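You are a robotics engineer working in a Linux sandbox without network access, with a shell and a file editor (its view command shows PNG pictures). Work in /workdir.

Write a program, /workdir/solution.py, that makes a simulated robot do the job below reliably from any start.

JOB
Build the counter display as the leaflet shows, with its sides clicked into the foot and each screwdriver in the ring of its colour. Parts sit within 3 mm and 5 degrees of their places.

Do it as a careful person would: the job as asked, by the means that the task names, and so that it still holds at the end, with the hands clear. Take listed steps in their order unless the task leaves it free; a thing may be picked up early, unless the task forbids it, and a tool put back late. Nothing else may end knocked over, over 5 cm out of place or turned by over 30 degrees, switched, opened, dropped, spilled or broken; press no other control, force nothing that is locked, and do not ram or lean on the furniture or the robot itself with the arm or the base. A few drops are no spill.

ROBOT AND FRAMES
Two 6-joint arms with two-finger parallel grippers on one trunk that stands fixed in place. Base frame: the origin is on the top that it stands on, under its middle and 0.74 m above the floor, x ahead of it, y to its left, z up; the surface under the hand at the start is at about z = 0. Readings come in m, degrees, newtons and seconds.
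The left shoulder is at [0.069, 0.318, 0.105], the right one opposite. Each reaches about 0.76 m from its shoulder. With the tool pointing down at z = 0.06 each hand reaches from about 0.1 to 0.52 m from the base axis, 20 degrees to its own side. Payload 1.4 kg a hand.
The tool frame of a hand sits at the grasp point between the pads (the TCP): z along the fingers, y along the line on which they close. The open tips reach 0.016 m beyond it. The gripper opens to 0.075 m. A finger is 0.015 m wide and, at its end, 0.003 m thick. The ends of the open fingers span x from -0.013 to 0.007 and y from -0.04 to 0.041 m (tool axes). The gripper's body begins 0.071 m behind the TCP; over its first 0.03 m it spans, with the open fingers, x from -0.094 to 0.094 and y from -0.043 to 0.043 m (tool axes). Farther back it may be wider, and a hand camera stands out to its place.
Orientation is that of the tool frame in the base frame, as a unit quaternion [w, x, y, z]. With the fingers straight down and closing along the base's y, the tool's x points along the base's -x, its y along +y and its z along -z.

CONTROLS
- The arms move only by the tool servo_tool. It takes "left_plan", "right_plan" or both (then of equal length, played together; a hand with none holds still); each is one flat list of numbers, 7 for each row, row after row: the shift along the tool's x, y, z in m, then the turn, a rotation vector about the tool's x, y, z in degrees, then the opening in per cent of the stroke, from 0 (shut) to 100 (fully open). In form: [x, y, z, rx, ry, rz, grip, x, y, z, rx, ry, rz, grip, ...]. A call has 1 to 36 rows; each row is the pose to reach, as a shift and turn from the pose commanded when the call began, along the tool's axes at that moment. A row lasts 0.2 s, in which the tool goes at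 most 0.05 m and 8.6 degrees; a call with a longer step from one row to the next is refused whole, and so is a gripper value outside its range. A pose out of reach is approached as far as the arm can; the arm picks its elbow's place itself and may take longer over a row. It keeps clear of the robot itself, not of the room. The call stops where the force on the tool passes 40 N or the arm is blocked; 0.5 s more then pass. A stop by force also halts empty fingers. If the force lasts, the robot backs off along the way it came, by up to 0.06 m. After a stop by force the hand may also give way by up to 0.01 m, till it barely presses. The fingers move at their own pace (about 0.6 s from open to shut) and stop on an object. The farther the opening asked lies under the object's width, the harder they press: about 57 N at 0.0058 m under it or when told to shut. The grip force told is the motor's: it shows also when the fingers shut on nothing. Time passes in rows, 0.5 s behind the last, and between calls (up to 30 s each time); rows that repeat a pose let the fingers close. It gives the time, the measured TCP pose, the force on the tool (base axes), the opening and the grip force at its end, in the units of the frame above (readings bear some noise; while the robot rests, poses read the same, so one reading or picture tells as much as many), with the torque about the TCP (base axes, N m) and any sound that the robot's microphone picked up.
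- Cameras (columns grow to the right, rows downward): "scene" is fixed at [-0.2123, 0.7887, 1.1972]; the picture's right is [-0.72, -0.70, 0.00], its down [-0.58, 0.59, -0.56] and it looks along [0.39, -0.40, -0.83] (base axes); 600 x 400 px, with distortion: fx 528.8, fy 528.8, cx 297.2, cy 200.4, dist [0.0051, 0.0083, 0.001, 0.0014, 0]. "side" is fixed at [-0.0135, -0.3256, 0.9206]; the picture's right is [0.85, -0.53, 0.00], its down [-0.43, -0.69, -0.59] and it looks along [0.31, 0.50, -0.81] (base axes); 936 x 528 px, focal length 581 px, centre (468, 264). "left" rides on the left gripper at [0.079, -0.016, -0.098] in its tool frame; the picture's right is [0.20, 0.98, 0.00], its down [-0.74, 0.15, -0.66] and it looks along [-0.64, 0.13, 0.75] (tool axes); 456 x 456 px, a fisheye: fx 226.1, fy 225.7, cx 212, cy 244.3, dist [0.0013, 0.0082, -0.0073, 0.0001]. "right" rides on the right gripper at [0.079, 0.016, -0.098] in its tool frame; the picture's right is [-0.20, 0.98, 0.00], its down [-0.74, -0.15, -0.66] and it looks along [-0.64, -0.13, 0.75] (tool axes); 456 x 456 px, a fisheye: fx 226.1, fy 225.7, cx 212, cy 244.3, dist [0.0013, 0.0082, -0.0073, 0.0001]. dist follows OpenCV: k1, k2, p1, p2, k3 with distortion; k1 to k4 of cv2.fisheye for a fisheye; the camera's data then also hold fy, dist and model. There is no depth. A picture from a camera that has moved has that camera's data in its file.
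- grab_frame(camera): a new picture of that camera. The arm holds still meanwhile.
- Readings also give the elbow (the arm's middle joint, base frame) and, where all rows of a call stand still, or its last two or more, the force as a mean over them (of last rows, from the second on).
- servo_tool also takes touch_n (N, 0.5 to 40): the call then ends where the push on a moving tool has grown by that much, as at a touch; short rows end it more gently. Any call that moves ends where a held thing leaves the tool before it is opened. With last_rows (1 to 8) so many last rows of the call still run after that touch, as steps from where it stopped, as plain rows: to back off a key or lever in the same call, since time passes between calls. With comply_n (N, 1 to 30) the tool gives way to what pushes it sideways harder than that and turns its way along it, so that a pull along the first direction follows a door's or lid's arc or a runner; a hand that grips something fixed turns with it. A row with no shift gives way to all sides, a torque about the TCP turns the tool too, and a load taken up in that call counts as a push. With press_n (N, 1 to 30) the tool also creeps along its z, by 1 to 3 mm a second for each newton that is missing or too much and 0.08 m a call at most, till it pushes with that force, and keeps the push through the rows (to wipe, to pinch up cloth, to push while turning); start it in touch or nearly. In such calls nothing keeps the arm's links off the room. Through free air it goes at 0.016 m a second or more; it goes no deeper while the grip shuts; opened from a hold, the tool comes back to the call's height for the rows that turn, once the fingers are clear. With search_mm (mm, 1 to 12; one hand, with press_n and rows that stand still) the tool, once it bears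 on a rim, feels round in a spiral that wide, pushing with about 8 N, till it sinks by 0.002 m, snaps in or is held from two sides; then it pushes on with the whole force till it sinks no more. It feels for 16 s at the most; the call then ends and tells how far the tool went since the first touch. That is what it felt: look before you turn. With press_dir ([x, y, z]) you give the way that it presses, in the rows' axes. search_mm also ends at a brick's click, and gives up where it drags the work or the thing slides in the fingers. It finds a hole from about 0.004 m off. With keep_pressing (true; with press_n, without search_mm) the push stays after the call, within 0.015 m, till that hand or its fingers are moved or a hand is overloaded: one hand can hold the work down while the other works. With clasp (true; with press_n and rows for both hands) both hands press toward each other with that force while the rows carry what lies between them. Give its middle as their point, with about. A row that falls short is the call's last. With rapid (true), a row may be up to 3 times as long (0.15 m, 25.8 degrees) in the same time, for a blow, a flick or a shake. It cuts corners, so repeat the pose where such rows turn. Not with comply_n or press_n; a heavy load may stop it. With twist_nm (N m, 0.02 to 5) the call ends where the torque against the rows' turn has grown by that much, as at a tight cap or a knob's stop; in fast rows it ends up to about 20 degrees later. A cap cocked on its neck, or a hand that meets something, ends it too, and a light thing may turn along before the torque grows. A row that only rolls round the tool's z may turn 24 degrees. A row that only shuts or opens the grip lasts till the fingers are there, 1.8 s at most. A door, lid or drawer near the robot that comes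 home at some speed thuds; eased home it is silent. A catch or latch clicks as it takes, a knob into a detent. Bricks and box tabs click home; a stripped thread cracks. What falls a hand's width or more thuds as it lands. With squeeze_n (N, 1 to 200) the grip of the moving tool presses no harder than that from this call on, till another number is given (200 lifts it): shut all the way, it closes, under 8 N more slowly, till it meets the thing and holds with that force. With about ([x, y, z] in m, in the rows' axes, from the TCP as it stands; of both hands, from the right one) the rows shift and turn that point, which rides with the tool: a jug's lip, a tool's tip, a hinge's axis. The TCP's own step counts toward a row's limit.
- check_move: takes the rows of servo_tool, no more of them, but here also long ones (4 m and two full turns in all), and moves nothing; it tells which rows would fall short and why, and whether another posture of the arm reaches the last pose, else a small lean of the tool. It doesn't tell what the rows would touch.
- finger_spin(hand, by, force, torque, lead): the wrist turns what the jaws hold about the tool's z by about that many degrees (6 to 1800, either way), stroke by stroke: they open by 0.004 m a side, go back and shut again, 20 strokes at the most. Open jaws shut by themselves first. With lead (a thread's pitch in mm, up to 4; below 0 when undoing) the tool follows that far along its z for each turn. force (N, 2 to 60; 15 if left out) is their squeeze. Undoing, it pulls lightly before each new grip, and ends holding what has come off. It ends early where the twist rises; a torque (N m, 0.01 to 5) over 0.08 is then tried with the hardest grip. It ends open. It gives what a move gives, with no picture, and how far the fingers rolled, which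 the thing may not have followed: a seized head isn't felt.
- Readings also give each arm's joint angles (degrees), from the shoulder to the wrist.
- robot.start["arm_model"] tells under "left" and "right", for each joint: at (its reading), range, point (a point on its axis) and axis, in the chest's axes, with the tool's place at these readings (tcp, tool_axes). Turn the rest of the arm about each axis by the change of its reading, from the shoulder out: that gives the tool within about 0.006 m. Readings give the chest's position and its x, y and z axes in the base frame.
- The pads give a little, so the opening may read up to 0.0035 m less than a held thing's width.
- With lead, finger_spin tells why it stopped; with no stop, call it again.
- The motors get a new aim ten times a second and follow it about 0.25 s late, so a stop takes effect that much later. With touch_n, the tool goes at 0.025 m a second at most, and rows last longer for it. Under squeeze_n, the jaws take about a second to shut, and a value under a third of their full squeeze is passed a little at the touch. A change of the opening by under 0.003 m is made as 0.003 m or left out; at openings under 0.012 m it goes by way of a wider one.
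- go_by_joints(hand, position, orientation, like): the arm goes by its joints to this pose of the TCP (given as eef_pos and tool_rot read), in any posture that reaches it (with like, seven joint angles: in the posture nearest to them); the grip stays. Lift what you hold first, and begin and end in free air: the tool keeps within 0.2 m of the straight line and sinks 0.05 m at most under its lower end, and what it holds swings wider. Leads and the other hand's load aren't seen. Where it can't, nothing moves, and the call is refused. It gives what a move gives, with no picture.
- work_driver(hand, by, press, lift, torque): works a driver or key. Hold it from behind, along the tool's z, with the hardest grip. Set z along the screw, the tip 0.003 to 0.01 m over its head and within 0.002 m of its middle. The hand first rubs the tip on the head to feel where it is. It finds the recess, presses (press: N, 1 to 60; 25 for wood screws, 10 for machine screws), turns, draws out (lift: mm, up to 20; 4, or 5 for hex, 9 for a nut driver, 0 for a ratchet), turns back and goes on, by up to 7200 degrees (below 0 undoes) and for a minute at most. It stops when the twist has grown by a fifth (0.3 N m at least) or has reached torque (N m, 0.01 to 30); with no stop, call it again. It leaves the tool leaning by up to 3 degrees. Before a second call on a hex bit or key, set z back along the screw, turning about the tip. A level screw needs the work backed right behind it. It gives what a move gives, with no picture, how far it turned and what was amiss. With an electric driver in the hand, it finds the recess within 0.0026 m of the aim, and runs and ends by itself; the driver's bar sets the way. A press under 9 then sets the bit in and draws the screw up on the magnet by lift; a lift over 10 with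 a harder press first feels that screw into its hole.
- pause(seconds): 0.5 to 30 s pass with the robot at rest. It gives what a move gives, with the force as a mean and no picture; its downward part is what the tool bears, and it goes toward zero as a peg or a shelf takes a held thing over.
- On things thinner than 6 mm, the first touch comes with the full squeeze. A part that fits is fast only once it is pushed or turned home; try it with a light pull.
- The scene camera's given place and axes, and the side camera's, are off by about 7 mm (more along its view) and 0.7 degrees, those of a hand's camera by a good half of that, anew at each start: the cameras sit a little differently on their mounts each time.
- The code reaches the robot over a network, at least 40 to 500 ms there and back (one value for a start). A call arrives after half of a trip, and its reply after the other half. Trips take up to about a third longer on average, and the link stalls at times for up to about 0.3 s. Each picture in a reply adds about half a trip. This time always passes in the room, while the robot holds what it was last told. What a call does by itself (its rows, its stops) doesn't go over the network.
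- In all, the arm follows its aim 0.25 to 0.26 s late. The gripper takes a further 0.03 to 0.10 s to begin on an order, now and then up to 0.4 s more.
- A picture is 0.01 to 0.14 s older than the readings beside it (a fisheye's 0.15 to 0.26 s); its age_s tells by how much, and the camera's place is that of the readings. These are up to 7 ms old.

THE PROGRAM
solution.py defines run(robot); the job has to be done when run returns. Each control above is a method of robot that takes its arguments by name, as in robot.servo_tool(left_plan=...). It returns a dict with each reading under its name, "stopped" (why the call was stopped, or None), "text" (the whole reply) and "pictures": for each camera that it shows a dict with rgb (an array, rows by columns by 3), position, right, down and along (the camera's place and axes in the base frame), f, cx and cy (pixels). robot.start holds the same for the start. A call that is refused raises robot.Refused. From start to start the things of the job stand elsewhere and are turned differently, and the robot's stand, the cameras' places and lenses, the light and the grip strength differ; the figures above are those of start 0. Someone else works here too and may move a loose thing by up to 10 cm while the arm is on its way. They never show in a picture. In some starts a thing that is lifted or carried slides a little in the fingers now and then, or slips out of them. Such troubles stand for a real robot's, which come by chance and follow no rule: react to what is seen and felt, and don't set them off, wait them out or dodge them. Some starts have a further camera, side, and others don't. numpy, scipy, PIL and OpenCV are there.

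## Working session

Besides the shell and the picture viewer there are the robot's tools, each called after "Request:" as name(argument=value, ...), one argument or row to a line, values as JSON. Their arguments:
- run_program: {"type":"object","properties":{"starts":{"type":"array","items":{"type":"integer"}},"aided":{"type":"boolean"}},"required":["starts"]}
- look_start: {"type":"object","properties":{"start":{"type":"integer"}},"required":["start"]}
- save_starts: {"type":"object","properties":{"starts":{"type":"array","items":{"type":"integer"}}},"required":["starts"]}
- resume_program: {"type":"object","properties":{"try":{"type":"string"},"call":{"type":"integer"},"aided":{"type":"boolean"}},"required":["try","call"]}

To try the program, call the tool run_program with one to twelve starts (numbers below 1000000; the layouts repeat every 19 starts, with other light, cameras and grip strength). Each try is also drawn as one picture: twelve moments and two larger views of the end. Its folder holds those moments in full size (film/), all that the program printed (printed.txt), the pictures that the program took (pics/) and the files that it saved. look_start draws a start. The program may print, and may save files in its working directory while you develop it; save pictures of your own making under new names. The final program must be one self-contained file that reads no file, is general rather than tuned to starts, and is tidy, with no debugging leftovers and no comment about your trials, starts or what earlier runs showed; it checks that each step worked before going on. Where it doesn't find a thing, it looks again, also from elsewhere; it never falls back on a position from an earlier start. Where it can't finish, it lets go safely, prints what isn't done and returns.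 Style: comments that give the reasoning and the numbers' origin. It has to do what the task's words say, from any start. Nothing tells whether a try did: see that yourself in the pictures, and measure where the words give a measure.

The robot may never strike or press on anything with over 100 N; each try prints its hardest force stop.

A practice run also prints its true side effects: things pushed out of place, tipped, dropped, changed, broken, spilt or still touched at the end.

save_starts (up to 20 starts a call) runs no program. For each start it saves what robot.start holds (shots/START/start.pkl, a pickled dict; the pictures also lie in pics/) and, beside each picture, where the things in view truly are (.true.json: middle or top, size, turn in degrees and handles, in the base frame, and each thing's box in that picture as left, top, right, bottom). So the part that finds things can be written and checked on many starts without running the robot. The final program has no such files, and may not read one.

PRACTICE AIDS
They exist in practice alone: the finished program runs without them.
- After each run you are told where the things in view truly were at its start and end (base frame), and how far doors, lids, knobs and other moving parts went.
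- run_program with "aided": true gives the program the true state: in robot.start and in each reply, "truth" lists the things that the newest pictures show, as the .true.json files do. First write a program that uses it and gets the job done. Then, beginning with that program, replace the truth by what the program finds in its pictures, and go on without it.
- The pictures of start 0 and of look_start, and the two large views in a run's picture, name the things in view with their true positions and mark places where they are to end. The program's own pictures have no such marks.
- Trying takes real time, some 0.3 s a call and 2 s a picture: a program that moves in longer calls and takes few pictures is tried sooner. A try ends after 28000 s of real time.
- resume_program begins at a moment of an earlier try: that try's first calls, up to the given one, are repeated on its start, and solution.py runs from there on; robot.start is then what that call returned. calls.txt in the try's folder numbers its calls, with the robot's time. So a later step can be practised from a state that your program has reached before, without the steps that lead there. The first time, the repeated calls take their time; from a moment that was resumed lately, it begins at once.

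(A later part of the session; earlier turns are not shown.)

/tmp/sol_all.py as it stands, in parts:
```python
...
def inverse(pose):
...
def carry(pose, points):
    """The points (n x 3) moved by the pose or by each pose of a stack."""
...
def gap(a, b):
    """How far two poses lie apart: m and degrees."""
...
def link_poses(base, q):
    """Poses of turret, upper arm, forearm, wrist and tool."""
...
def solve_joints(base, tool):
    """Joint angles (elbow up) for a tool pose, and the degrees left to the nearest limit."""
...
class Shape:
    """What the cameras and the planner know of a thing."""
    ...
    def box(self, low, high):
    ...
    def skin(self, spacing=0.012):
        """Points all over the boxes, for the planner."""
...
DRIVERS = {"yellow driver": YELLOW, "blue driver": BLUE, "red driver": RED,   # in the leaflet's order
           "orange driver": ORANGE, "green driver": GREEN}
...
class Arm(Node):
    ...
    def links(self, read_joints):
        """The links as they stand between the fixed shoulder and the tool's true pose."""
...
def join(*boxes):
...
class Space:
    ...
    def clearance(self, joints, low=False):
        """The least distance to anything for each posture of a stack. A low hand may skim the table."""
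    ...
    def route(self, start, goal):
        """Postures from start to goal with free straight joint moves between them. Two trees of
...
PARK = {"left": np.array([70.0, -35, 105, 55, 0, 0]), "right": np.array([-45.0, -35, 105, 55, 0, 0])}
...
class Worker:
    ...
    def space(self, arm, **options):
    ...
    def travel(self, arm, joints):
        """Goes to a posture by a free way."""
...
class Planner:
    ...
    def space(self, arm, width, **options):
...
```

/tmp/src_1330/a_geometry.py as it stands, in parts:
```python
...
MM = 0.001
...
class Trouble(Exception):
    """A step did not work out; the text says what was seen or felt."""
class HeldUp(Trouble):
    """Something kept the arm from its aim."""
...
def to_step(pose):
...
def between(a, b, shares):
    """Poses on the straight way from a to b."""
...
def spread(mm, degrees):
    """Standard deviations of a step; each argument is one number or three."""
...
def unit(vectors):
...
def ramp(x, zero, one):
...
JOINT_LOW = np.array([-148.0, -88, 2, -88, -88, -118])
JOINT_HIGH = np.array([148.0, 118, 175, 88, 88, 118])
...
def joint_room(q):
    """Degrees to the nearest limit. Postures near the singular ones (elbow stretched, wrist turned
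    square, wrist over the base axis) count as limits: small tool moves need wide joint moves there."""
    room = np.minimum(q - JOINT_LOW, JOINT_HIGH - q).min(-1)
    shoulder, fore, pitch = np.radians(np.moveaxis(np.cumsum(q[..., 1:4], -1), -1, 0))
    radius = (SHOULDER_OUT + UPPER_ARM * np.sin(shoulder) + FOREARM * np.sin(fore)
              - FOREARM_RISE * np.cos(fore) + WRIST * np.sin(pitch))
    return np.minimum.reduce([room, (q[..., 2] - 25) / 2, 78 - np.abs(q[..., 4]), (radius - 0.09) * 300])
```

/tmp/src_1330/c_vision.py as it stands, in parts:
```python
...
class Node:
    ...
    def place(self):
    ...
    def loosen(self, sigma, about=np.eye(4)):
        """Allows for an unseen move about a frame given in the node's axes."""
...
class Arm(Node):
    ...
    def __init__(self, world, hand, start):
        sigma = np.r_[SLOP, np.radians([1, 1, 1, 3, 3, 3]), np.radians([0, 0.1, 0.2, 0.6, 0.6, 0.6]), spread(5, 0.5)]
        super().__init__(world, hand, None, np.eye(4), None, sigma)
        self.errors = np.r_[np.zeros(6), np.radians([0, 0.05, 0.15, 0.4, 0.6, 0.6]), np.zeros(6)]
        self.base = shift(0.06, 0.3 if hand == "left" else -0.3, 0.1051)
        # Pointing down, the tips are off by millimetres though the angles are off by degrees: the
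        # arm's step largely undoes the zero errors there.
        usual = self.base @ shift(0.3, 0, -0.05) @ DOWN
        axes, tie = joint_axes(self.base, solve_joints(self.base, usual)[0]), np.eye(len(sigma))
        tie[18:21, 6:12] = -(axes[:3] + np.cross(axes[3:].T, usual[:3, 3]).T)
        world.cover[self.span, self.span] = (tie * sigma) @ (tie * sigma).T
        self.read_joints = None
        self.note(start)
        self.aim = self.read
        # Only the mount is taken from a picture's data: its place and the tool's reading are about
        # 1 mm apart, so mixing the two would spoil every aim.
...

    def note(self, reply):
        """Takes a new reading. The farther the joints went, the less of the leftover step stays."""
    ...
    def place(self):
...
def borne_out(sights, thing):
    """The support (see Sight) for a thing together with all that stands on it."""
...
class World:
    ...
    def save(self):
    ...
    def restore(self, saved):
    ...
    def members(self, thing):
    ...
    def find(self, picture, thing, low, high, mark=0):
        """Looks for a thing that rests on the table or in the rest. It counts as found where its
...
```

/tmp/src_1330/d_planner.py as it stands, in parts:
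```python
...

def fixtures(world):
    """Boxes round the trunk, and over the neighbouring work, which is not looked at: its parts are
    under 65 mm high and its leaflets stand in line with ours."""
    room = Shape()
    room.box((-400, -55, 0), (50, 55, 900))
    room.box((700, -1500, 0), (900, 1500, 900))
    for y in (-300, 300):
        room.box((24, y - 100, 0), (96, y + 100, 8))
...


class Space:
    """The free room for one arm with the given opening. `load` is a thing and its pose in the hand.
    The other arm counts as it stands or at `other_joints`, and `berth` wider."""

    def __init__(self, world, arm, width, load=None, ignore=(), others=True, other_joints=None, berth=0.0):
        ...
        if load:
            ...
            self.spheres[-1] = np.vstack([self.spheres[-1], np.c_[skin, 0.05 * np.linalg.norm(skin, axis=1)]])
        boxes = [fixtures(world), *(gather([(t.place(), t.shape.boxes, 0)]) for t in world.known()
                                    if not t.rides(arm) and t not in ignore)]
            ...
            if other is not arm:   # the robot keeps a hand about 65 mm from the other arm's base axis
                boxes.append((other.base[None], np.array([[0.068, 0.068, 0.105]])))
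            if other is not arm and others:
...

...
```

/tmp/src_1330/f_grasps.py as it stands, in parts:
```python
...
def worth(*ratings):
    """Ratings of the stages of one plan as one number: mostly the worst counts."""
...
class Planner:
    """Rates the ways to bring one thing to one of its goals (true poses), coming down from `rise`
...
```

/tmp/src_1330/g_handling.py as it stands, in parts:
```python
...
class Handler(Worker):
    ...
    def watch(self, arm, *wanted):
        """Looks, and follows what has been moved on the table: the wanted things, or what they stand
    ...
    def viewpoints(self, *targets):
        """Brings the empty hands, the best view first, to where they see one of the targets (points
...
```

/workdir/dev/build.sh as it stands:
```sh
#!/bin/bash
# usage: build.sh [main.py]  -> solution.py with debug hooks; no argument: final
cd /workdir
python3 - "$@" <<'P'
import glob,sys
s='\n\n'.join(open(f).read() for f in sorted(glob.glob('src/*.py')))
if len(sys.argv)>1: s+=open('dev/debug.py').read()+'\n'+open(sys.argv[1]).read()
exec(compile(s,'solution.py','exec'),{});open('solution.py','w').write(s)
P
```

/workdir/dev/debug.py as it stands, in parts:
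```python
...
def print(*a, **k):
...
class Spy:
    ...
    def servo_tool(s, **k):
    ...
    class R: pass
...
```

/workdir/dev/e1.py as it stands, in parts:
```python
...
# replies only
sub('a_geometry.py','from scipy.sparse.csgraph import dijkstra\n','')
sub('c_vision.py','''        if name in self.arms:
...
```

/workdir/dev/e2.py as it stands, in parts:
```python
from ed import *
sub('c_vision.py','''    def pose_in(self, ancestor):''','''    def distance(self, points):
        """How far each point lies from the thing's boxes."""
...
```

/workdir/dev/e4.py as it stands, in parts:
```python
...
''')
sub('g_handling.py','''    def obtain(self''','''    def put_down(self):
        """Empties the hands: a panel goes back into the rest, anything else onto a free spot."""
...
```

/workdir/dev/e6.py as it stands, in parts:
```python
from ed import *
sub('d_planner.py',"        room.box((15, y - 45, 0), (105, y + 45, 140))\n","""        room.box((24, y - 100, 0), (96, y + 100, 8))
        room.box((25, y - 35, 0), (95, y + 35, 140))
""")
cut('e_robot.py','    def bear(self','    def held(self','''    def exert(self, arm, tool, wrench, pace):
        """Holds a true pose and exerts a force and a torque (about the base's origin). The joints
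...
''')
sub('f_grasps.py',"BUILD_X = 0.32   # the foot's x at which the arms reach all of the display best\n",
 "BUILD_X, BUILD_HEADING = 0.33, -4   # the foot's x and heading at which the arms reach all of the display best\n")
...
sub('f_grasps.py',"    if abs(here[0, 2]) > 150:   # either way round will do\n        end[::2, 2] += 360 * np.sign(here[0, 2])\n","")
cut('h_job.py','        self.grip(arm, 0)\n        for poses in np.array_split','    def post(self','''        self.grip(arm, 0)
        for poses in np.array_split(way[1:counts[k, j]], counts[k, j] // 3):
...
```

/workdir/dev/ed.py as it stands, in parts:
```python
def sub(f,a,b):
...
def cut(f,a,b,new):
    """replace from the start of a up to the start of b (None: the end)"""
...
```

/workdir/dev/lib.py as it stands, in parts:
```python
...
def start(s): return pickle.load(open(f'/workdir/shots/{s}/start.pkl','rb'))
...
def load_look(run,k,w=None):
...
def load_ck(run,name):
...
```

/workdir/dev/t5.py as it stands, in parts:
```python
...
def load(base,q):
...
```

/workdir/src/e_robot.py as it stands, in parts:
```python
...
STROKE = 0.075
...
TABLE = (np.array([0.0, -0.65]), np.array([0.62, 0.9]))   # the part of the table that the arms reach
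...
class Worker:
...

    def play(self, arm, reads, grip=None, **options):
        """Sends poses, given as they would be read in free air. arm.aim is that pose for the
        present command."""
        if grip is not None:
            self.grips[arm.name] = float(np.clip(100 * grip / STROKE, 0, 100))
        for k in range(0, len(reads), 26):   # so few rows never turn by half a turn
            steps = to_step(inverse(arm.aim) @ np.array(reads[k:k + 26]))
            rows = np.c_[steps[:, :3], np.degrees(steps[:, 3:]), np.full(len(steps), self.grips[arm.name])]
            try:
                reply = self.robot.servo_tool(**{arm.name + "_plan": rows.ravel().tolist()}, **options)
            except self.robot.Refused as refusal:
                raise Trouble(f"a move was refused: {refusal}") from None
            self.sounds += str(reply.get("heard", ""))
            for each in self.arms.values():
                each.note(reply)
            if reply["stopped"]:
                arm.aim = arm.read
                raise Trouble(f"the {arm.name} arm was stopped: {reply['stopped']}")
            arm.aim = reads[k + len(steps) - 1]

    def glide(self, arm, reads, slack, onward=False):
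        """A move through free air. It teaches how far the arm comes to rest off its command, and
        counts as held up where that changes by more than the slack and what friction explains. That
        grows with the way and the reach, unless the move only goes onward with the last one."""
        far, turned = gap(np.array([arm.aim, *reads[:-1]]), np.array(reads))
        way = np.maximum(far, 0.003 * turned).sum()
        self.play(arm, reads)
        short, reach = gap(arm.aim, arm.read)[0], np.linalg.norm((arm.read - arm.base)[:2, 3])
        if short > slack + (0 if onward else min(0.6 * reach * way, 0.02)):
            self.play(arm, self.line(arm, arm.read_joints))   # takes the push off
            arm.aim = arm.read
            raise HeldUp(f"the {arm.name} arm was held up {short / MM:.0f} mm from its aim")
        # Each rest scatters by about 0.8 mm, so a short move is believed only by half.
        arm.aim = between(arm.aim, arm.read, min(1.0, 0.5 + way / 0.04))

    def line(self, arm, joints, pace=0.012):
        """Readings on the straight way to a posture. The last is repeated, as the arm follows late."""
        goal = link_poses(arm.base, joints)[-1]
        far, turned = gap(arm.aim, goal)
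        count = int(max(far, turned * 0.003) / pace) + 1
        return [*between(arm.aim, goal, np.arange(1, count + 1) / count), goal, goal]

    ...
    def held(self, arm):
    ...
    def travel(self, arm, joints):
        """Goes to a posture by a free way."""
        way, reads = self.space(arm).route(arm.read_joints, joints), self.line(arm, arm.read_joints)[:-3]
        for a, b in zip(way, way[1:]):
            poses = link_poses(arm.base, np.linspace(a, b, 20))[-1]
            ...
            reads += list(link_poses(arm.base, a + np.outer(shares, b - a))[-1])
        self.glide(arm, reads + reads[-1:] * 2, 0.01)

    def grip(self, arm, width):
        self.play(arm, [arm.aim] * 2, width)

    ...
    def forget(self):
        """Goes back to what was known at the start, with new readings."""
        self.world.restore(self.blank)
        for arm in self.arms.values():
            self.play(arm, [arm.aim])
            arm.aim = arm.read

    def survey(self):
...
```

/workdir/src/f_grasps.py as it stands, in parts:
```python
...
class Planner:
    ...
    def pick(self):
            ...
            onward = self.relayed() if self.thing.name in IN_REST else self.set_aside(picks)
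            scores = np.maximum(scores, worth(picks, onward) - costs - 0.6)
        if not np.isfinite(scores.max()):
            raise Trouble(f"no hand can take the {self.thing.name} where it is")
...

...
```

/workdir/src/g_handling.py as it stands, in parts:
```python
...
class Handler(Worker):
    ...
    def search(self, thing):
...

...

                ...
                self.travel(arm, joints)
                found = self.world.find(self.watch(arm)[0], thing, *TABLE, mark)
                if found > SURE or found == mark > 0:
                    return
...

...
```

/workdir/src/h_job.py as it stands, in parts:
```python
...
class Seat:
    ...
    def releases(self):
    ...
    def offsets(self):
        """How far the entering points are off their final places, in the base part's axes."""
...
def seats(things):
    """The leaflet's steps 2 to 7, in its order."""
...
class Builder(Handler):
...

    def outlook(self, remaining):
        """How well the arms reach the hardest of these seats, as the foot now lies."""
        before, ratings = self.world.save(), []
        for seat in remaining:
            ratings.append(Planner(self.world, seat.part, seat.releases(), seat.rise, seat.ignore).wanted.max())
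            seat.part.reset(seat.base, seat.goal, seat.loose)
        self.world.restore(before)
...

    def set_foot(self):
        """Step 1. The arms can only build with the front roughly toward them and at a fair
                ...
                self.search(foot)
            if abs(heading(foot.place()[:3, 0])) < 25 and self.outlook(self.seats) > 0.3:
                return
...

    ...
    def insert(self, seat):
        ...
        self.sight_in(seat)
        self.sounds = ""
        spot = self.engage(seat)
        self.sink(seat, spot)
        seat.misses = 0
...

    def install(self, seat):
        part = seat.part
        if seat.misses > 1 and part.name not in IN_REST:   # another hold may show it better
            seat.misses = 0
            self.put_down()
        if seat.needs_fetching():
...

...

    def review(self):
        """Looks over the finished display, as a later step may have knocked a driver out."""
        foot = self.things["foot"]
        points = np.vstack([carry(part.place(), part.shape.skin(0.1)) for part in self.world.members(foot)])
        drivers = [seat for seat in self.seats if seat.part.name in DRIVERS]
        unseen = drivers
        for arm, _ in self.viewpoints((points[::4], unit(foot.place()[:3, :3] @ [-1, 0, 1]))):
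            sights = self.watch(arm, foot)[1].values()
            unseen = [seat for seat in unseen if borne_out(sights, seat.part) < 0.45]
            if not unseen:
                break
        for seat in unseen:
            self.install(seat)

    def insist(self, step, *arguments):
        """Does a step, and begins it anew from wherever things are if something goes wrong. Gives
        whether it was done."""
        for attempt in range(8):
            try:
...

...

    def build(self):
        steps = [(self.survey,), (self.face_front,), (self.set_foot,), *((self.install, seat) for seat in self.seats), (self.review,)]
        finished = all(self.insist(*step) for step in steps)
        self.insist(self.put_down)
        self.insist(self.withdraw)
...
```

```bash
cd /workdir && dev/build.sh dev/x0.py && grep -n "c46[0-9] \|held up" runs/060_start148/log.txt | cut -c1-150; cat dev/lib.py; awk '$1>=458 && $1<=480' runs/060_start148/glide.txt | cut -c1-260
```

```text
422:  look 171 right c461 t1057 [-0.2 -0.4 -0.1  0.2  0.1 -0.1] leaflet:0.24/26 foot:0.76/159 rest:0.99/17 sign:0.57/69 first:0.82/78 second:0.93/80 t
423:  look 172 left c462 t1057 [-0. -0.  0. -0. -0.  0.] 
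425:  look 173 right c462 t1057 [ 0.   0.  -0.1  0.  -0.  -0. ] leaflet:0.24/25 foot:0.77/159 rest:0.99/17 sign:0.58/69 first:0.82/79 second:0.93/80 t
426:  look 174 left c462 t1057 [-0.  0.  0.  0. -0. -0.] 
432:install: the right arm was held up 377 mm from its aim
import time,glob,pickle,json,sys,os
src=''.join(open(f).read()+'\n\n' for f in sorted(glob.glob('/workdir/src/*.py')))
open('/tmp/sol_all.py','w').write(src)
exec(compile(src,'/tmp/sol_all.py','exec'))
np.set_printoptions(precision=2,suppress=True,linewidth=170)
def start(s): return pickle.load(open(f'/workdir/shots/{s}/start.pkl','rb'))
def truth(s):
    out=[]
    for k in (s,(s+19)%38):
        for f in sorted(glob.glob(f'/workdir/shots/{k}/pics/*.true.json')):
            if k!=s and False: continue
            for t in json.load(open(f))['things']:
                if not any(o['name']==t['name'] and np.abs(np.subtract(o['centre'],t['centre'])).max()<.02 for o in out): out.append(t)
        break
    return out
def true_poses(tr):
    P={};sides=[]
    for t in tr:
        n=t['name'];c=np.array(t['centre']);y=t['yaw']
        if n=='display foot': P['foot']=shift(c[0],c[1],0)@turn(2,y+90)
        elif n.endswith('rail'): P[n]=shift(c[0],c[1],c[2]-.007)@turn(2,y+90)
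        elif n=='slotted panel rest': P['rest']=shift(c[0],c[1],0)@turn(2,y+90)
        elif n=='display sign': P['sign']=shift(c[0],c[1],c[2]-.055)@turn(2,y+90)
        elif n=='stepped display side': sides.append(shift(c[0],c[1],c[2]-.076)@turn(2,y+90))
        elif n.endswith('screwdriver') and n.split()[0]+' driver' in DRIVERS and t['size'][2] in (.096,.2):
            st='stubby' in n
            # tip heading = yaw-90
            P[n.split()[0]+' driver']=shift(c[0],c[1],.0125)@turn(2,y-90)@turn(1,-90)@shift(z=-.008 if st else 0)
    sides.sort(key=lambda p:-p[1,3])
    for n,p in zip(('first side','second side'),sides): P[n]=p
    return P
def draw(picture,sights,scale=2,gamma=.8):
    im=(255*(picture.data['rgb']/255.)**gamma).astype('uint8')[...,::-1]
    im=cv2.resize(im,None,fx=scale,fy=scale,interpolation=cv2.INTER_CUBIC)
    eye=picture.camera.place()
    for s in sights:
        px,_=s.project(eye)
        ok=np.ones(len(px),bool)
        if hasattr(s,'found'): ok=(np.abs(((s.found-px)*s.normals).sum(1))<1.2)&(s.clear>.2)
        for p,o in zip(px,ok):
            q=((p+.5)*scale-.5).round().astype(int)
            if 0<=q[0]<im.shape[1] and 0<=q[1]<im.shape[0]: im[q[1],q[0]]=(0,255,0) if o else (0,0,255); 
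            if scale>=2 and 0<=q[0]<im.shape[1]-1 and 0<=q[1]<im.shape[0]-1: im[q[1]:q[1]+2,q[0]:q[0]+2]=im[q[1],q[0]]
    return im
def tile(ims,cols,out):
    h=max(i.shape[0] for i in ims);w=max(i.shape[1] for i in ims)
    o=[np.pad(i,((0,h-i.shape[0]),(0,w-i.shape[1]),(0,0))) for i in ims]
    while len(o)%cols:o.append(o[0]*0)
    cv2.imwrite(out,np.vstack([np.hstack(o[i:i+cols]) for i in range(0,len(o),cols)]))
def truth(s):
    out=[]
    for k in (s%19,s%19+19):
        for f in sorted(glob.glob(f'/workdir/shots/{k}/pics/*.true.json')):
            for t in json.load(open(f))['things']:
                if not any(o['name']==t['name'] and np.abs(np.subtract(o['centre'],t['centre'])).max()<.03 for o in out): out.append(t)
    return out
def revive(world, plain):
    world.restore(([{k: (world.nodes[v[1]] if isinstance(v, tuple) and v[0] == 'node' else v) for k, v in d.items()} for d in plain[0]], plain[1].astype(float)))
def mmdeg(T): return to_step(T) * [1e3, 1e3, 1e3, 57.3, 57.3, 57.3]
class Fake:
    def __init__(s,st): s.start=st
def rundir(run): return sorted(glob.glob('/workdir/runs/'+run+'*'),key=len)[0]
def load_look(run,k,w=None):
    d=rundir(run);s0=int(d.split('start')[1].split('_')[0])%38
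    w=w or Builder(Fake(pickle.load(open(d+'/start.pkl','rb')) if os.path.exists(d+'/start.pkl') else start(s0)))
    name,data,plain=pickle.load(open(f'{d}/look{k:03d}.pkl','rb'));revive(w.world,plain)
    pic=Picture(w.world.cameras[name],data);pic.balance(pic.camera.place())
    return w,name,pic
def _follow(self, read):
    self.read = read; self.read_joints = solve_joints(self.base, read)[0]; self.aim = read
Arm.follow = _follow
def load_ck(run,name):
    d=rundir(run);w=Builder(Fake(pickle.load(open(d+'/start.pkl','rb'))))
    plain,w.grips,w.world.breadth=pickle.load(open(f'{d}/{name}.ck','rb'));revive(w.world,plain)
    return w
458.00 1.00 39.47 10.00 0.00 3.22 3.32 3.10 79.82 33.43 78.80 11.53 47.85 31.72 79.93 34.30 79.05 11.87 47.83 31.49 83.01 29.09 81.60 15.39 50.27 34.82 82.64 29.34 81.05 14.49 49.78 33.96 0.10 2.10 -1.30
459.00 1.00 5.35 10.00 0.00 2.97 3.31 2.98 82.64 29.34 81.05 14.49 49.78 33.96 82.64 29.34 81.05 14.49 49.78 33.96 82.99 29.08 81.62 15.31 50.28 34.77 82.64 29.34 81.05 14.49 49.78 33.96 0.70 3.20 0.20
460.00 1.00 3.39 10.00 0.00 1.87 2.91 2.18 82.64 29.34 81.05 14.49 49.78 33.96 82.77 29.24 81.27 14.79 49.97 34.26 82.99 29.08 81.62 15.31 50.28 34.77 82.84 29.39 81.16 14.56 50.27 34.41 1.20 -5.90 -0.20
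467.00 1.00 913.71 10.00 1.00 9.51 333.39 -174.96 82.84 29.39 81.16 14.56 50.27 34.41 82.90 29.26 81.35 14.87 50.27 34.56 -45.00 -35.00 105.00 55.00 0.00 0.00 63.67 -28.55 137.67 44.66 48.18 64.88 1.70 0.70 0.40
471.00 1.00 578.36 10.00 0.00 0.01 1.49 -5.36 86.01 -9.53 135.60 38.05 51.51 80.50 86.02 -9.43 135.52 38.21 51.53 80.59 -45.00 -35.00 105.00 55.00 0.00 0.00 -45.52 -35.64 106.46 54.39 -1.02 0.46 -0.40 -0.50 -0.70
473.00 0.00 256.99 10.00 0.00 -2.16 -0.19 -0.94 70.68 -34.73 104.48 54.99 0.87 0.08 70.58 -34.64 104.19 54.95 0.92 -0.02 67.55 19.90 104.59 74.59 2.20 -7.77 67.76 19.83 104.93 74.39 1.85 -7.67 -1.10 -0.50 -0.10
475.00 0.00 18.22 9.00 0.00 -0.35 -1.81 -1.68 67.76 19.83 104.93 74.39 1.85 -7.67 67.76 19.83 104.93 74.39 1.85 -7.67 65.24 19.98 104.26 74.96 0.33 -4.45 65.45 20.01 104.79 74.71 0.72 -4.67 -0.40 -1.00 -0.50
477.00 0.00 32.82 9.00 0.00 -0.06 0.72 3.39 65.45 20.01 104.79 74.71 0.72 -4.67 65.44 20.01 104.76 74.72 0.70 -4.66 64.96 20.58 111.63 67.10 0.04 -4.75 65.08 20.15 111.25 67.69 0.08 -4.68 -0.40 0.60 1.60
478.00 0.00 3.67 9.00 0.00 0.08 -0.63 -0.30 65.08 20.15 111.25 67.69 0.08 -4.68 65.08 20.15 111.25 67.69 0.08 -4.68 64.96 20.59 111.65 67.04 0.04 -4.76 64.69 20.58 111.78 66.98 -0.15 -4.59 -0.50 1.10 1.30
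480.00 0.00 1.59 9.00 0.00 -0.03 -1.17 -0.64 64.69 20.58 111.78 66.98 -0.15 -4.59 64.80 20.59 111.73 67.01 -0.07 -4.66 64.76 20.58 111.54 67.10 -0.34 -5.13 64.62 20.59 111.78 67.00 -0.26 -4.77 -0.70 1.40 1.60
```

```bash
cd /workdir && cat > dev/t121.py <<'P'
exec(open('/workdir/dev/lib.py').read())
w=load_ck('060_start148','red')
w,name,pic=load_look('060_start148',174,w)
arm=w.arms['right'];print(arm.read_joints,arm.width,w.arms['left'].read_joints)
arm.width=0.0418
end=link_poses(arm.base,np.array([63.67,-28.55,137.67,44.66,48.18,64.88]))[-1]
class S(Exception):pass
for seed in range(4):
    w.world.rng=np.random.default_rng(seed)
    def gl(a,reads,s): 
        global R;R=np.array(reads)
    w.glide=gl
    sp=w.space(arm);print(np.array(sp.route(arm.read_joints,PARK['right'])).round())
    w.travel(arm,PARK['right'])
    mid=end@inverse(inverse(R[25])@R[-1])
    print(len(R),'stop at',solve_joints(arm.base,mid)[0],mid[:3,3],gap(mid,R)[0].argmin(),gap(mid,R)[0].min())
Q=solve_joints(arm.base,R)[0]
for q,c,r in list(zip(Q,sp.clearance(Q),R))[:26]: print(q.round(),round(c*1e3),r[:3,3],link_poses(arm.base,q)[3][:3,3])
P
python3 dev/t121.py
```

```text
[82.84 29.39 81.16 14.56 50.27 34.41] 0.0418 [ 70.69 -34.65 104.32  55.07   0.88   0.09]
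[[ 83.  29.  81.  15.  50.  34.]
 [ 83.  22.  94.  17.  59.  37.]
 [ 76.   9. 101.  20.  48.  41.]
 [-45. -35. 105.  55.   0.   0.]]
61 stop at [90.12 42.33 62.14 12.49 21.54 19.95] [0.11 0.34 0.15] 3 0.16987533734193663
[[ 83.  29.  81.  15.  50.  34.]
 [ 79.  17.  85.  20.  44.  29.]
 [ 68.  10.  88.  26.  39.  26.]
 [-45. -35. 105.  55.   0.   0.]]
58 stop at [88.01 36.02 67.36  9.08 46.06 30.1 ] [0.19 0.3  0.21] 1 0.09986622526013958
[[ 83.  29.  81.  15.  50.  34.]
 [ 80.  18.  75.   8.  54.  38.]
 [-45. -35. 105.  55.   0.   0.]]
58 stop at [87.89 33.46 70.74  9.14 40.37 37.5 ] [0.17 0.3  0.2 ] 1 0.1085484277953829
[[ 83.  29.  81.  15.  50.  34.]
 [ 83.  25.  85.  16.  48.  26.]
 [ 65.   6.  86.  35.  33.  41.]
 [-45. -35. 105.  55.   0.   0.]]
53 stop at [82.08 26.67 79.04 19.51 39.37 34.95] [0.22 0.23 0.18] 0 0.020474565945837145
[83. 27. 82. 16. 49. 33.] 15 [0.24 0.22 0.18] [0.11 0.09 0.32]
[82. 26. 81. 17. 49. 33.] 16 [0.24 0.21 0.18] [0.11 0.08 0.33]
[81. 24. 80. 20. 48. 33.] 22 [0.25 0.2  0.2 ] [0.12 0.07 0.34]
[79. 21. 79. 24. 47. 32.] 25 [0.26 0.19 0.22] [0.13 0.06 0.37]
[77. 18. 78. 28. 46. 32.] 22 [0.28 0.17 0.24] [0.14 0.04 0.39]
[75. 16. 77. 31. 45. 32.] 21 [0.28 0.15 0.26] [0.15 0.03 0.4 ]
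[75. 16. 77. 32. 44. 32.] 22 [0.29 0.15 0.26] [0.15 0.03 0.41]
[73. 14. 75. 35. 43. 32.] 29 [0.29 0.13 0.28] [0.15 0.01 0.42]
[72. 12. 74. 37. 43. 33.] 30 [0.3  0.12 0.29] [0.16 0.   0.44]
[71. 12. 74. 37. 42. 33.] 30 [0.3  0.12 0.29] [0.16 0.   0.44]
[71. 12. 74. 37. 42. 33.] 30 [0.3  0.12 0.29] [ 0.16 -0.    0.44]
[70. 12. 74. 38. 42. 32.] 30 [0.31 0.11 0.29] [ 0.17 -0.    0.44]
[69. 11. 75. 38. 42. 32.] 30 [0.31 0.1  0.29] [ 0.17 -0.01  0.44]
[68. 11. 75. 38. 41. 32.] 25 [0.32 0.1  0.29] [ 0.18 -0.01  0.44]
[66. 10. 75. 38. 40. 31.] 26 [0.33 0.09 0.29] [ 0.18 -0.02  0.44]
[64.  9. 76. 39. 40. 31.] 30 [0.34 0.07 0.3 ] [ 0.19 -0.03  0.45]
[61.  8. 77. 39. 39. 30.] 30 [0.35 0.06 0.3 ] [ 0.2  -0.04  0.45]
[59.  7. 77. 39. 38. 29.] 30 [0.37 0.04 0.3 ] [ 0.21 -0.05  0.45]
[56.  6. 78. 40. 37. 28.] 30 [0.38 0.02 0.3 ] [ 0.22 -0.06  0.45]
[53.  5. 79. 40. 36. 28.] 30 [0.39 0.   0.3 ] [ 0.23 -0.08  0.46]
[50.  3. 80. 41. 35. 27.] 30 [ 0.4  -0.02  0.3 ] [ 0.24 -0.09  0.46]
[46.  2. 81. 41. 33. 26.] 30 [ 0.41 -0.04  0.3 ] [ 0.24 -0.11  0.46]
[42.  0. 82. 42. 32. 25.] 30 [ 0.42 -0.07  0.3 ] [ 0.25 -0.13  0.46]
[39. -1. 83. 42. 30. 23.] 30 [ 0.43 -0.1   0.3 ] [ 0.25 -0.14  0.46]
[35. -3. 84. 43. 29. 22.] 30 [ 0.43 -0.12  0.31] [ 0.26 -0.16  0.47]
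[30. -4. 85. 44. 28. 21.] 30 [ 0.43 -0.15  0.31] [ 0.26 -0.18  0.47]
```

```bash
cd /workdir && cat > dev/t122.py <<'P'
exec(open('/workdir/dev/lib.py').read())
w=load_ck('060_start145','red_in')
arm=w.arms['left'];print(arm.read_joints,np.degrees(arm.errors[:6]))
rows=pickle.load(open('/tmp/rows.pkl','rb'))
for q in ([54.5,-23.1,117.2,69.6,69.8,-98.1],[55.3,-22.4,116.5,71.4,69.5,-98.3],[56.3,-20,113.6,76,72.1,-96.1]):
    q=np.array(q);L=arm.links(q);print('true',solve_joints(arm.base,L[-1])[0], w.space(arm).clearance(q[None]))
    cam=L[-1]@arm.camera.pose
    for n,l in zip(('turret','upper','fore','wrist'),L): print('  ',n,carry(inverse(l),cam[:3,3])*1e3,carry(inverse(l)@cam,np.array([0,0,-.024]))*1e3)
    print('  cam',cam[:3,3],'tcp',L[-1][:3,3])
# other postures with the camera near the forearm
out=[]
for r in rows:
    L=link_poses(np.eye(4),r[3]);c=carry(inverse(L[2])@L[-1],np.array([.087,-.017*(1-2*r[2]),-.107]))
    d=np.linalg.norm(c-[np.clip(c[0],40,245)*0+np.clip(c[0],.04,.245),0,.06])
    out.append((d,r))
out.sort(key=lambda a:a[0]);seen=set()
for d,r in out:
    if (r[0],r[1]//30) in seen: continue
    seen.add((r[0],r[1]//30));print(round(d*1e3),*r)
    if len(seen)>14: break
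print()
o=sorted(rows,key=lambda r:-abs(r[3][4]));seen=set()
for r in o:
    if (r[0],r[1]//30) in seen or abs(r[3][5])<70: continue
    seen.add((r[0],r[1]//30));print(*r)
    if len(seen)>14: break
P
python3 dev/t122.py
```

```text
[ 36.37 -37.04 129.15  34.18  47.71  32.49] [ 0.47  0.09 -0.96  7.26 -1.51  1.34]
true [  48.51  -27.52  121.61   61.91   66.29 -112.61] [0.02]
   turret [ 204.91 -104.46  299.8 ] [205.27 -93.09 320.93]
   upper [ 302.51 -104.46  180.44] [312.6  -93.09 199.02]
   fore [ 301.42 -104.46   87.38] [300.28 -93.09 108.49]
   wrist [  62.67 -104.46   -2.41] [ 71.6  -93.09  16.74]
  cam [0.27 0.38 0.4 ] tcp [0.32 0.34 0.29]
true [  49.33  -26.86  120.84   63.86   66.2  -112.79] [0.02]
   turret [ 208.66 -104.49  299.61] [209.75 -93.14 320.73]
   upper [ 303.69 -104.49  182.03] [314.2  -93.14 200.38]
   fore [ 302.77 -104.49   85.29] [302.39 -93.14 106.43]
   wrist [  63.01 -104.49   -2.75] [ 71.98 -93.14  16.4 ]
  cam [0.28 0.39 0.4 ] tcp [0.32 0.35 0.29]
true [  50.5   -25.09  118.34   66.62   69.18 -112.47] [0.03]
   turret [ 213.66 -100.77  309.32] [215.62 -88.46 329.83]
   upper [ 306.56 -100.77  198.  ] [317.03 -88.46 215.74]
   fore [ 301.15 -100.77   87.43] [301.95 -88.46 108.02]
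   wrist [  62.42 -100.77    2.9 ] [ 71.32 -88.46  21.48]
  cam [0.27 0.4  0.41] tcp [0.32 0.35 0.31]
94 059_start126 297 0 [-67.34   4.02 117.97  83.29 -66.88  52.16] [-0.12 -0.26  0.15 -0.28 -0.22  0.31] [ 1.3  1.7 -0.1]
95 060_start143 304 0 [-78.34  -2.29 123.96  81.34 -68.2   60.72] [-0.12 -0.14  0.42  0.34 -0.13 -0.48] [ 1.6  1.2 -0.8]
95 056_start124 396 0 [-78.45  -2.52 122.97  81.33 -68.13  61.37] [ 0.42 -0.07  0.05 -0.01 -0.21 -0.03] [ 0.8  1.6 -0.8]
96 051_start105 297 0 [-78.68  -2.8  123.05  81.51 -67.41  61.75] [ 0.21 -0.01  0.29 -0.47 -0.33  0.21] [ 1.3  1.7 -0.9]
97 055_start112 353 0 [-76.21  21.18  94.37  70.6  -71.29  78.67] [ 0.27 -0.37  0.42 -0.35  0.42  0.39] [ 0.7  2.1 -0.3]
99 059_start131 385 0 [-69.62  13.53 104.84  70.88 -69.85  77.07] [ 0.39 -0.35  0.4  -0.65  0.14  0.78] [0.4 2.9 0.3]
99 055_start112 397 0 [-70.55  11.35 107.45  66.91 -70.25  80.42] [ 0.47  0.13 -0.72  0.07 -0.14  0.32] [ 0.  -0.1  0.1]
99 059_start135 382 0 [ 58.53  -5.72 128.87  76.43  70.41 -64.64] [-0.41 -0.08  0.34 -0.29 -0.15 -0.21] [ 0.1 -2.1 -1. ]
100 059_start128 337 0 [-62.27  12.3  106.63  70.62 -70.89  84.31] [ 0.24 -0.67  0.8  -1.46 -0.32  1.53] [0.8 2.3 0.2]
100 060_start143 262 0 [-82.19  -4.27 124.55  57.7  -70.61  86.43] [-0.01 -0.52  0.64 -0.64  0.49  0.31] [ 1.9  1.4 -1.6]
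100 056_start116 419 0 [ 63.75  -3.74 125.4   74.93  70.65 -68.43] [-0.24  0.19 -0.02 -0.11  0.11  0.12] [ 1.9 -3.  -1.2]
100 /046_start95 464 0 [-79.93  -3.34 123.68  66.63 -69.62  81.34] [ 0.04 -0.2   0.31 -0.08 -0.04  0.16] [ 1.9  1.9 -0.4]
100 059_start131 342 0 [-74.59  15.59 100.53  59.05 -70.4   87.79] [ 0.23 -0.75  0.83 -0.98  0.31  0.82] [1.3 2.4 0. ]
101 /047_start90 372 0 [-62.24  11.93 106.26  70.11 -70.31  84.73] [ 0.29 -0.2   0.05 -0.06 -0.26  0.22] [-0.4  2.5 -0.8]
101 056_start119 307 0 [-64.26  -2.45 123.39  67.26 -68.56  77.63] [-0.13 -0.67  0.71 -0.23  0.14  0.27] [ 0.1  3.1 -0.1]

056_start122 211 1 [ -8.92 -48.21 138.9   13.33 -74.23 -91.03] [-0.05 -0.19  0.12  0.04  0.19 -0.04] [-0.2 -1.3  0.7]
060_start145 447 0 [ 56.29 -21.6  117.52  73.37  72.38 -94.64] [ 1.78  9.31 -6.32 15.38 -0.84 53.  ] [-16.6  11.3  -4. ]
057_start132 474 0 [-75.54  24.8   68.95  71.21 -72.34 106.06] [ 0.17 -0.58  1.17 -1.    0.19  0.66] [ 0.2  2.3 -1.6]
056_start116 403 0 [ 55.32 -12.48 110.14  77.75  72.2  -90.3 ] [ 0.38 -0.33 -0.06  0.71 -1.    0.23] [-0.7  0.   0.1]
059_start135 373 0 [ 49.78 -16.17 114.99  75.94  72.18 -91.07] [-0.26 -0.25  0.66 -1.41 -0.9  -1.56] [ 0.1 -1.6 -2.1]
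060_start145 453 0 [ 56.27 -19.96 113.61  76.01  72.12 -96.07] [  4.4   13.08 -12.    25.48   1.07  61.4 ] [-15.4   8.4  -5.2]
060_start145 352 0 [ 56.47 -19.33 105.59  81.97  71.86 -96.15] [ 0.04 -0.39  0.39 -0.89 -0.09 -1.4 ] [ 1.6 -1.1 -1.3]
059_start135 320 0 [-47.45 -15.36 105.56  83.06 -71.68  95.  ] [ 0.56 -0.27  0.97 -1.58  0.65  1.28] [ 0.8  1.6 -1.7]
051_start109 471 0 [-57.16   5.11  89.19  74.05 -71.56 107.3 ] [ 0.07 -0.02  0.13 -0.64  0.89  0.56] [-0.3  1.2 -1.8]
051_start105 237 0 [-75.45  -8.04 104.9   67.92 -71.55 101.33] [-0.13  0.13  0.37 -0.11  1.12  0.32] [-0.4 -1.1 -0.9]
051_start111 333 0 [  43.54   -8.53  105.18   74.5    71.36 -101.08] [-0.03  0.55  0.15 -0.27 -1.01 -0.19] [-0.1 -0.7 -1.6]
055_start112 353 0 [-76.21  21.18  94.37  70.6  -71.29  78.67] [ 0.27 -0.37  0.42 -0.35  0.42  0.39] [ 0.7  2.1 -0.3]
059_start130 358 0 [ 43.95  -9.15 107.92  73.2   71.19 -99.66] [-0.22 -0.07  0.61 -0.35 -0.74 -0.28] [-0.5  0.1 -0.4]
/047_start90 236 1 [ -3.52 -59.82 154.24 -11.34 -71.15 -70.75] [-0.24  0.03  0.02 -0.51  0.24  0.75] [ 0.4 -0.1  0.7]
/047_start88 396 0 [ 56.42 -19.14 109.96  79.97  71.14 -92.81] [-0.36  0.33  0.14  0.29 -1.13 -0.19] [-0.9  1.9  0.9]
```

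```bash
cd /workdir && cat > /tmp/e.py <<'P'
exec(open('dev/ed.py').read())
# roll margin
sub('a_geometry.py','''    square, wrist over the base axis) count as limits: small tool moves need wide joint moves there."""
    room = np.minimum(q - JOINT_LOW, JOINT_HIGH - q).min(-1)
''','''    square, wrist over the base axis) count as limits: small tool moves need wide joint moves there.
    For the same reason, the roll's room counts less the farther the wrist is turned."""
    room = np.minimum(q - JOINT_LOW, JOINT_HIGH - q)
    room = np.minimum(room.min(-1), room[..., 5] * np.cos(np.radians(q[..., 4])))
''')
# trunk
sub('d_planner.py','''def fixtures(world):
    """Boxes round the trunk, and over the neighbouring work, which is not looked at: its parts are
    under 65 mm high and its leaflets stand in line with ours."""
    room = Shape()
    room.box((-400, -55, 0), (50, 55, 900))
''','''def fixtures(world):
    """Boxes round the trunk, and over the neighbouring work, which is not looked at: its parts are
    under 65 mm high and its leaflets stand in line with ours."""
    room = Shape()
    for front, side, low, high in ((50, 55, 0, 70), (38, 38, 70, 200), (50, 55, 200, 900)):
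        room.box((-400, -side - world.berth / MM, low), (front + world.berth / MM, side, high))
''')
P
cat dev/ed.py; grep -c LAY runs/0[56]*/log.txt | grep -v ":0" | wc -l; grep -h " LAY" runs/0[4-6]*/log.txt | awk '{print $NF}' | sort | uniq -c
```

```text
def sub(f,a,b):
    f='/workdir/src/'+f if '/' not in f else f
    s=open(f).read()
    assert s.count(a)==1,(f,a[:60],s.count(a))
    open(f,'w').write(s.replace(a,b))
def cut(f,a,b,new):
    """replace from the start of a up to the start of b (None: the end)"""
    f='/workdir/src/'+f if '/' not in f else f
    s=open(f).read()
    assert s.count(a)==1,(f,a[:60],s.count(a))
    i=s.index(a);j=len(s) if b is None else s.index(b,i+1)
    open(f,'w').write(s[:i]+new+s[j:])
37
     95 0.01]
     12 0.04]
     28 ]
```

```bash
cd /workdir && cat > dev/x32.py <<'P'
def run(robot):
    builtins.print('\n'.join(l for l in robot.start['text'].split('\n') if l.startswith('right')))
P
dev/build.sh dev/x32.py
```

```text
(no output)
```

Request:
resume_program(
  try="060_start148",
  call=463,
)

```text
start 148: the program ran to its end; ended at 1063 s after 0 calls; force stops 0; side effects: none; picture: runs/065_start148/film.png
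truly, at the start (base frame, m): display foot middle [0.331, 0.259, 0.013], turned -95.0 degrees; display sign middle [0.325, -0.119, 0.06], turned -1.0 degrees; green stubby screwdriver middle [0.153, 0.468, 0.013], turned -18.0 degrees; orange stubby screwdriver middle [0.23, 0.577, 0.013], turned -8.0 degrees; two-hole rail middle [0.196, 0.218, 0.007], turned -81.0 degrees; red screwdriver middle [0.384, 0.523, 0.013], turned 94.0 degrees; blue screwdriver middle [0.415, 0.61, 0.013], turned 85.0 degrees; yellow screwdriver middle [0.385, 0.454, 0.013], turned 88.0 degrees; three-hole rail middle [0.458, 0.198, 0.007], turned -89.0 degrees; stepped display side middle [0.287, 0.021, 0.101], turned -91.0 degrees; stepped display side middle [0.286, -0.049, 0.101], turned -91.0 degrees; clear model cover middle [0.425, -0.27, 0.012], turned -90.0 degrees; toothed ratchet wheel middle [0.275, -0.26, 0.025], turned -90.0 degrees; wide bronze bush middle [0.27, -0.35, 0.005], turned -90.0 degrees; yellow selector cam middle [0.265, -0.173, 0.029], turned -20.0 degrees; yellow bit holder carton middle [0.245, 0.81, 0.008], turned 5.0 degrees
truly, at the end (base frame, m): display foot middle [0.331, 0.259, 0.013], turned -95.0 degrees; display sign middle [0.381, 0.254, 0.216], turned -95.0 degrees; green stubby screwdriver middle [0.153, 0.468, 0.013], turned -18.0 degrees; orange stubby screwdriver middle [0.29, 0.224, 0.098], turned -63.0 degrees; two-hole rail middle [0.293, 0.262, 0.081], turned -95.0 degrees; red screwdriver middle [0.351, 0.33, 0.136], turned -118.0 degrees; blue screwdriver middle [0.343, 0.258, 0.136], turned -145.0 degrees; yellow screwdriver middle [0.337, 0.185, 0.136], turned -154.0 degrees; three-hole rail middle [0.344, 0.257, 0.129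], turned -95.0 degrees; stepped display side middle [0.342, 0.368, 0.102], turned -95.0 degrees; stepped display side middle [0.321, 0.149, 0.102], turned -95.0 degrees; slotted panel rest middle [0.326, -0.049, 0.013], turned -91.0 degrees; display leaflet middle [0.603, 0.312, 0.133], turned -89.0 degrees; yellow bit holder carton middle [0.245, 0.81, 0.008], turned 5.0 degrees; yellow selector cam middle [0.265, -0.173, 0.029], turned -20.0 degrees
truly, parts that move: brown mailer right inner wall turns from 90 (shut) to 0 (open) degrees: -0 at the start, -0 to -0 on the way, -0 at the end
right_eef_pos: [0.2389, 0.2238, 0.1614]
right_tool_rot: [0.539, -0.15, 0.813, 0.159]
right_force: [-0.1, 3.2, 0.8]
right_moment: [-0.02, -0.03, 0.03]
right_width: 0.0418
right_grasp_force: 0.0
right_joint angles: [82.8, 29.3, 0.0, 81.1, 14.7, 140.3, 34.5]
right_elbow: [0.079, -0.152, 0.3348]
right hand out of reach, approached as far as the arm can: row 1 (row 1: the arm would meet the other arm; short by 0.014 m and 3.0 degrees)
right joints allow a turn about the tool's z of: [80.0, 0.0]
```

```bash
cd /workdir && diff -rq src src_bak_1700; cat > /tmp/e.py <<'P'
exec(open('dev/ed.py').read())
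# roll margin
sub('a_geometry.py','''    square, wrist over the base axis) count as limits: small tool moves need wide joint moves there."""
    room = np.minimum(q - JOINT_LOW, JOINT_HIGH - q).min(-1)
''','''    square, wrist over the base axis) count as limits: small tool moves need wide joint moves there.
    For the same reason, the roll's room counts the less the farther the wrist is turned."""
    room = np.minimum(q - JOINT_LOW, JOINT_HIGH - q)
    room = np.minimum(room.min(-1), room[..., 5] * np.cos(np.radians(q[..., 4])))
''')
# trunk and berth
sub('d_planner.py','''def fixtures(world):
    """Boxes round the trunk, and over the neighbouring work, which is not looked at: its parts are
    under 65 mm high and its leaflets stand in line with ours."""
    room = Shape()
    room.box((-400, -55, 0), (50, 55, 900))
''','''def fixtures(world, berth):
    """Boxes round the trunk, which is slimmest over its base, and over the neighbouring work, which
    is not looked at: its parts are under 65 mm high and its leaflets stand in line with ours."""
    room = Shape()
    for front, side, low, high in ((50, 55, 0, 70), (38, 38, 70, 200), (50, 55, 200, 900)):
        room.box((-400, -side - berth / MM, low), (front + berth / MM, side + berth / MM, high))
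''')
sub('d_planner.py','''    The other arm counts as it stands or at `other_joints`, and `berth` wider."""''','''    The other arm counts as it stands or at `other_joints`; it and the trunk count `berth` wider."""''')
sub('d_planner.py','boxes = [fixtures(world), *','boxes = [fixtures(world, berth), *')
sub('d_planner.py','np.array([[0.068, 0.068, 0.105]])))','np.array([[0.068, 0.068, 0.105]]) + berth))')
# command tracking
sub('c_vision.py','''        self.aim = self.read
''','''        self.aim = self.command = self.read
''')
cut('e_robot.py','    def play(self','    def line(self','''    def play(self, arm, reads, grip=None, **options):
        """Sends poses, given as they would be read in free air. arm.aim is that pose for the present
        arm.command. Sag and friction part the two, but only alike near by, so far off it is left out."""
        if grip is not None:
            self.grips[arm.name] = float(np.clip(100 * grip / STROKE, 0, 100))
        reads = np.array(reads)
        far, turned = gap(arm.aim, reads)
        near = ramp(np.maximum.accumulate(np.maximum(far, 0.003 * turned)), 0.35, 0.1)
        commands = reads @ between(np.eye(4), inverse(arm.aim) @ arm.command, near)
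        for k in range(0, len(reads), 26):   # so few rows never turn by half a turn
            steps = to_step(inverse(arm.command) @ commands[k:k + 26])
            rows = np.c_[steps[:, :3], np.degrees(steps[:, 3:]), np.full(len(steps), self.grips[arm.name])]
            try:
                reply = self.robot.servo_tool(**{arm.name + "_plan": rows.ravel().tolist()}, **options)
            except self.robot.Refused as refusal:
                raise Trouble(f"a move was refused: {refusal}") from None
            self.sounds += str(reply.get("heard", ""))
            for each in self.arms.values():
                each.note(reply)
            arm.aim, arm.command = reads[:k + 26][-1], commands[:k + 26][-1]
            # A row that falls short ends the call, and the command stays where the arm got to.
            short = "out of reach" in reply["text"] and gap(arm.aim, arm.read)[0] > 0.006
            if reply["stopped"] or short:
                arm.aim = arm.command = arm.read
                self.berth += 0.01 * (short and "would meet" in reply["text"])
                raise Trouble(f"the {arm.name} arm was stopped: {reply['stopped'] or 'a pose is out of its reach'}")

    def glide(self, arm, reads, slack, onward=False):
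        """A move through free air. It teaches how far the arm comes to rest off its command, and
        counts as held up where that changes by more than the slack and what friction explains. That
        grows with the way and the reach, unless the move only goes onward with the last one. Sag
        turns the hand by under 4 degrees; twice that is a joint at its stop."""
        far, turned = gap(np.array([arm.aim, *reads[:-1]]), np.array(reads))
        way = np.maximum(far, 0.003 * turned).sum()
        self.play(arm, reads)
        short, reach = gap(arm.aim, arm.read)[0], np.linalg.norm((arm.read - arm.base)[:2, 3])
        if short > slack + (0 if onward else min(0.6 * reach * way, 0.02)) or gap(arm.command, arm.read)[1] > 8:
            arm.aim = arm.command
            self.play(arm, self.line(arm, arm.read_joints))   # takes the push off
            arm.aim = arm.read
            raise HeldUp(f"the {arm.name} arm was held up {short / MM:.0f} mm from its aim")
        # Each rest scatters by about 0.8 mm, so a short move is believed only by half.
        arm.aim = between(arm.aim, arm.read, min(1.0, 0.5 + way / 0.04))

''')
sub('e_robot.py','''        self.sounds = ""
        for hand''','''        self.sounds = ""
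        self.berth = 0.0   # more room for the robot's own parts, once it has refused a way past them
        for hand''')
sub('e_robot.py','''        way, reads = self.space(arm).route(arm.read_joints, joints), self.line(arm, arm.read_joints)[:-3]
''','''        way = self.space(arm, berth=self.berth).route(arm.read_joints, joints)
        reads = self.line(arm, arm.read_joints)[:-3]
''')
sub('e_robot.py','''        self.glide(arm, reads + reads[-1:] * 2, 0.01)
''','''        self.glide(arm, reads + reads[-1:] * 2, 0.01)
        if not self.held(arm):   # an empty hand rests near its command, so a stop's error in that one wears off
            arm.command = between(arm.command, arm.read, 0.25)
''')
sub('e_robot.py','''        self.world.restore(self.blank)
        for arm in self.arms.values():
            self.play(arm, [arm.aim])
            arm.aim = arm.read
''','''        self.world.restore(self.blank)
        for arm in self.arms.values():
            self.play(arm, [arm.aim])
            arm.aim = arm.command = arm.read
''')
# choice of holds
sub('f_grasps.py','''            scores = np.maximum(scores, worth(picks, onward) - costs - 0.6)
''','''            later = np.where(self.wanted > 0, holds.costs, np.inf).min()   # the last hold is still to be paid for
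            scores = np.maximum(scores, worth(picks, onward) - costs - later - 0.5)
''')
sub('h_job.py','''        """How well the arms reach the hardest of these seats, as the foot now lies."""
        before, ratings = self.world.save(), []
        for seat in remaining:
            ratings.append(Planner(self.world, seat.part, seat.releases(), seat.rise, seat.ignore).wanted.max())
''','''        """How well the arms reach the hardest seat as the foot now lies, the holds of last resort left aside."""
        before, ratings = self.world.save(), []
        for seat in self.seats:
            planner = Planner(self.world, seat.part, seat.releases(), seat.rise, seat.ignore)
            ratings.append(planner.wanted[:, planner.holds.costs < 1].max())
''')
sub('h_job.py','def outlook(self, remaining):','def outlook(self):')
sub('h_job.py','self.outlook(self.seats)','self.outlook()')
sub('h_job.py','''        part = seat.part
        if seat.misses > 1 and''','''        part = seat.part
        if seat is self.seats[0] and part.parent is not seat.base:   # someone may have moved the foot since
            self.set_foot()
        if seat.misses > 1 and''')
# search
sub('g_handling.py','''                found = self.world.find(self.watch(arm)[0], thing, *TABLE, mark)
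''','''                picture, sights = self.watch(arm)
                if thing in sights and sights[thing].share > 0.5 and borne_out(sights.values(), thing) > 0.7:
                    thing.lost = None   # only the view had been poor
                    return
                found = self.world.find(picture, thing, *TABLE, mark)
''')
# review
cut('h_job.py','    def review(self)','    def insist(self','''    def review(self):
        """Looks over the finished display, as a later step may have knocked a driver out or pushed
        the sign along. Such parts are marked as not done."""
        foot, sign = self.things["foot"], next(seat for seat in self.seats if seat.part.name == "sign")
        points = np.vstack([carry(part.place(), part.shape.skin(0.1)) for part in self.world.members(foot)])
        unseen = [seat for seat in self.seats if seat.part.name in DRIVERS]
        sign.part.loosen(spread((0, 2, 0), 0))
        for arm, _ in self.viewpoints((points[::4], unit(foot.place()[:3, :3] @ [-1, 0, 1]))):
            sights = self.watch(arm, foot)[1].values()
            unseen = [seat for seat in unseen if borne_out(sights, seat.part) < 0.45]
            if not unseen:
                break
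        for seat in unseen:
            seat.done = False
        # Behind the drivers it is hard to get at, so it is only taken anew at the job's limit.
        sign.done = np.abs(sign.offsets()).max() < 0.0028

''')
cut('h_job.py','    def build(self)','        self.insist(self.put_down)','''    def install_all(self):
        return all(self.insist(self.install, seat) for seat in self.seats if not seat.done)

    def build(self):
        finished = (all(map(self.insist, (self.survey, self.face_front, self.set_foot)))
                    and self.install_all() and self.insist(self.review) and self.install_all())
''')
P
python3 /tmp/e.py && dev/build.sh dev/x0.py && grep -n "aim = \|\.command" src/*.py | cut -c1-170
```

```text
src/c_vision.py:257:        self.aim = self.command = self.read
src/e_robot.py:33:        arm.command. Sag and friction part the two, but only alike near by, so far off it is left out."""
src/e_robot.py:39:        commands = reads @ between(np.eye(4), inverse(arm.aim) @ arm.command, near)
src/e_robot.py:41:            steps = to_step(inverse(arm.command) @ commands[k:k + 26])
src/e_robot.py:50:            arm.aim, arm.command = reads[:k + 26][-1], commands[:k + 26][-1]
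src/e_robot.py:54:                arm.aim = arm.command = arm.read
src/e_robot.py:67:        if short > slack + (0 if onward else min(0.6 * reach * way, 0.02)) or gap(arm.command, arm.read)[1] > 8:
src/e_robot.py:68:            arm.aim = arm.command
src/e_robot.py:70:            arm.aim = arm.read
src/e_robot.py:73:        arm.aim = between(arm.aim, arm.read, min(1.0, 0.5 + way / 0.04))
src/e_robot.py:127:            arm.command = between(arm.command, arm.read, 0.25)
src/e_robot.py:195:            arm.aim = arm.command = arm.read
```

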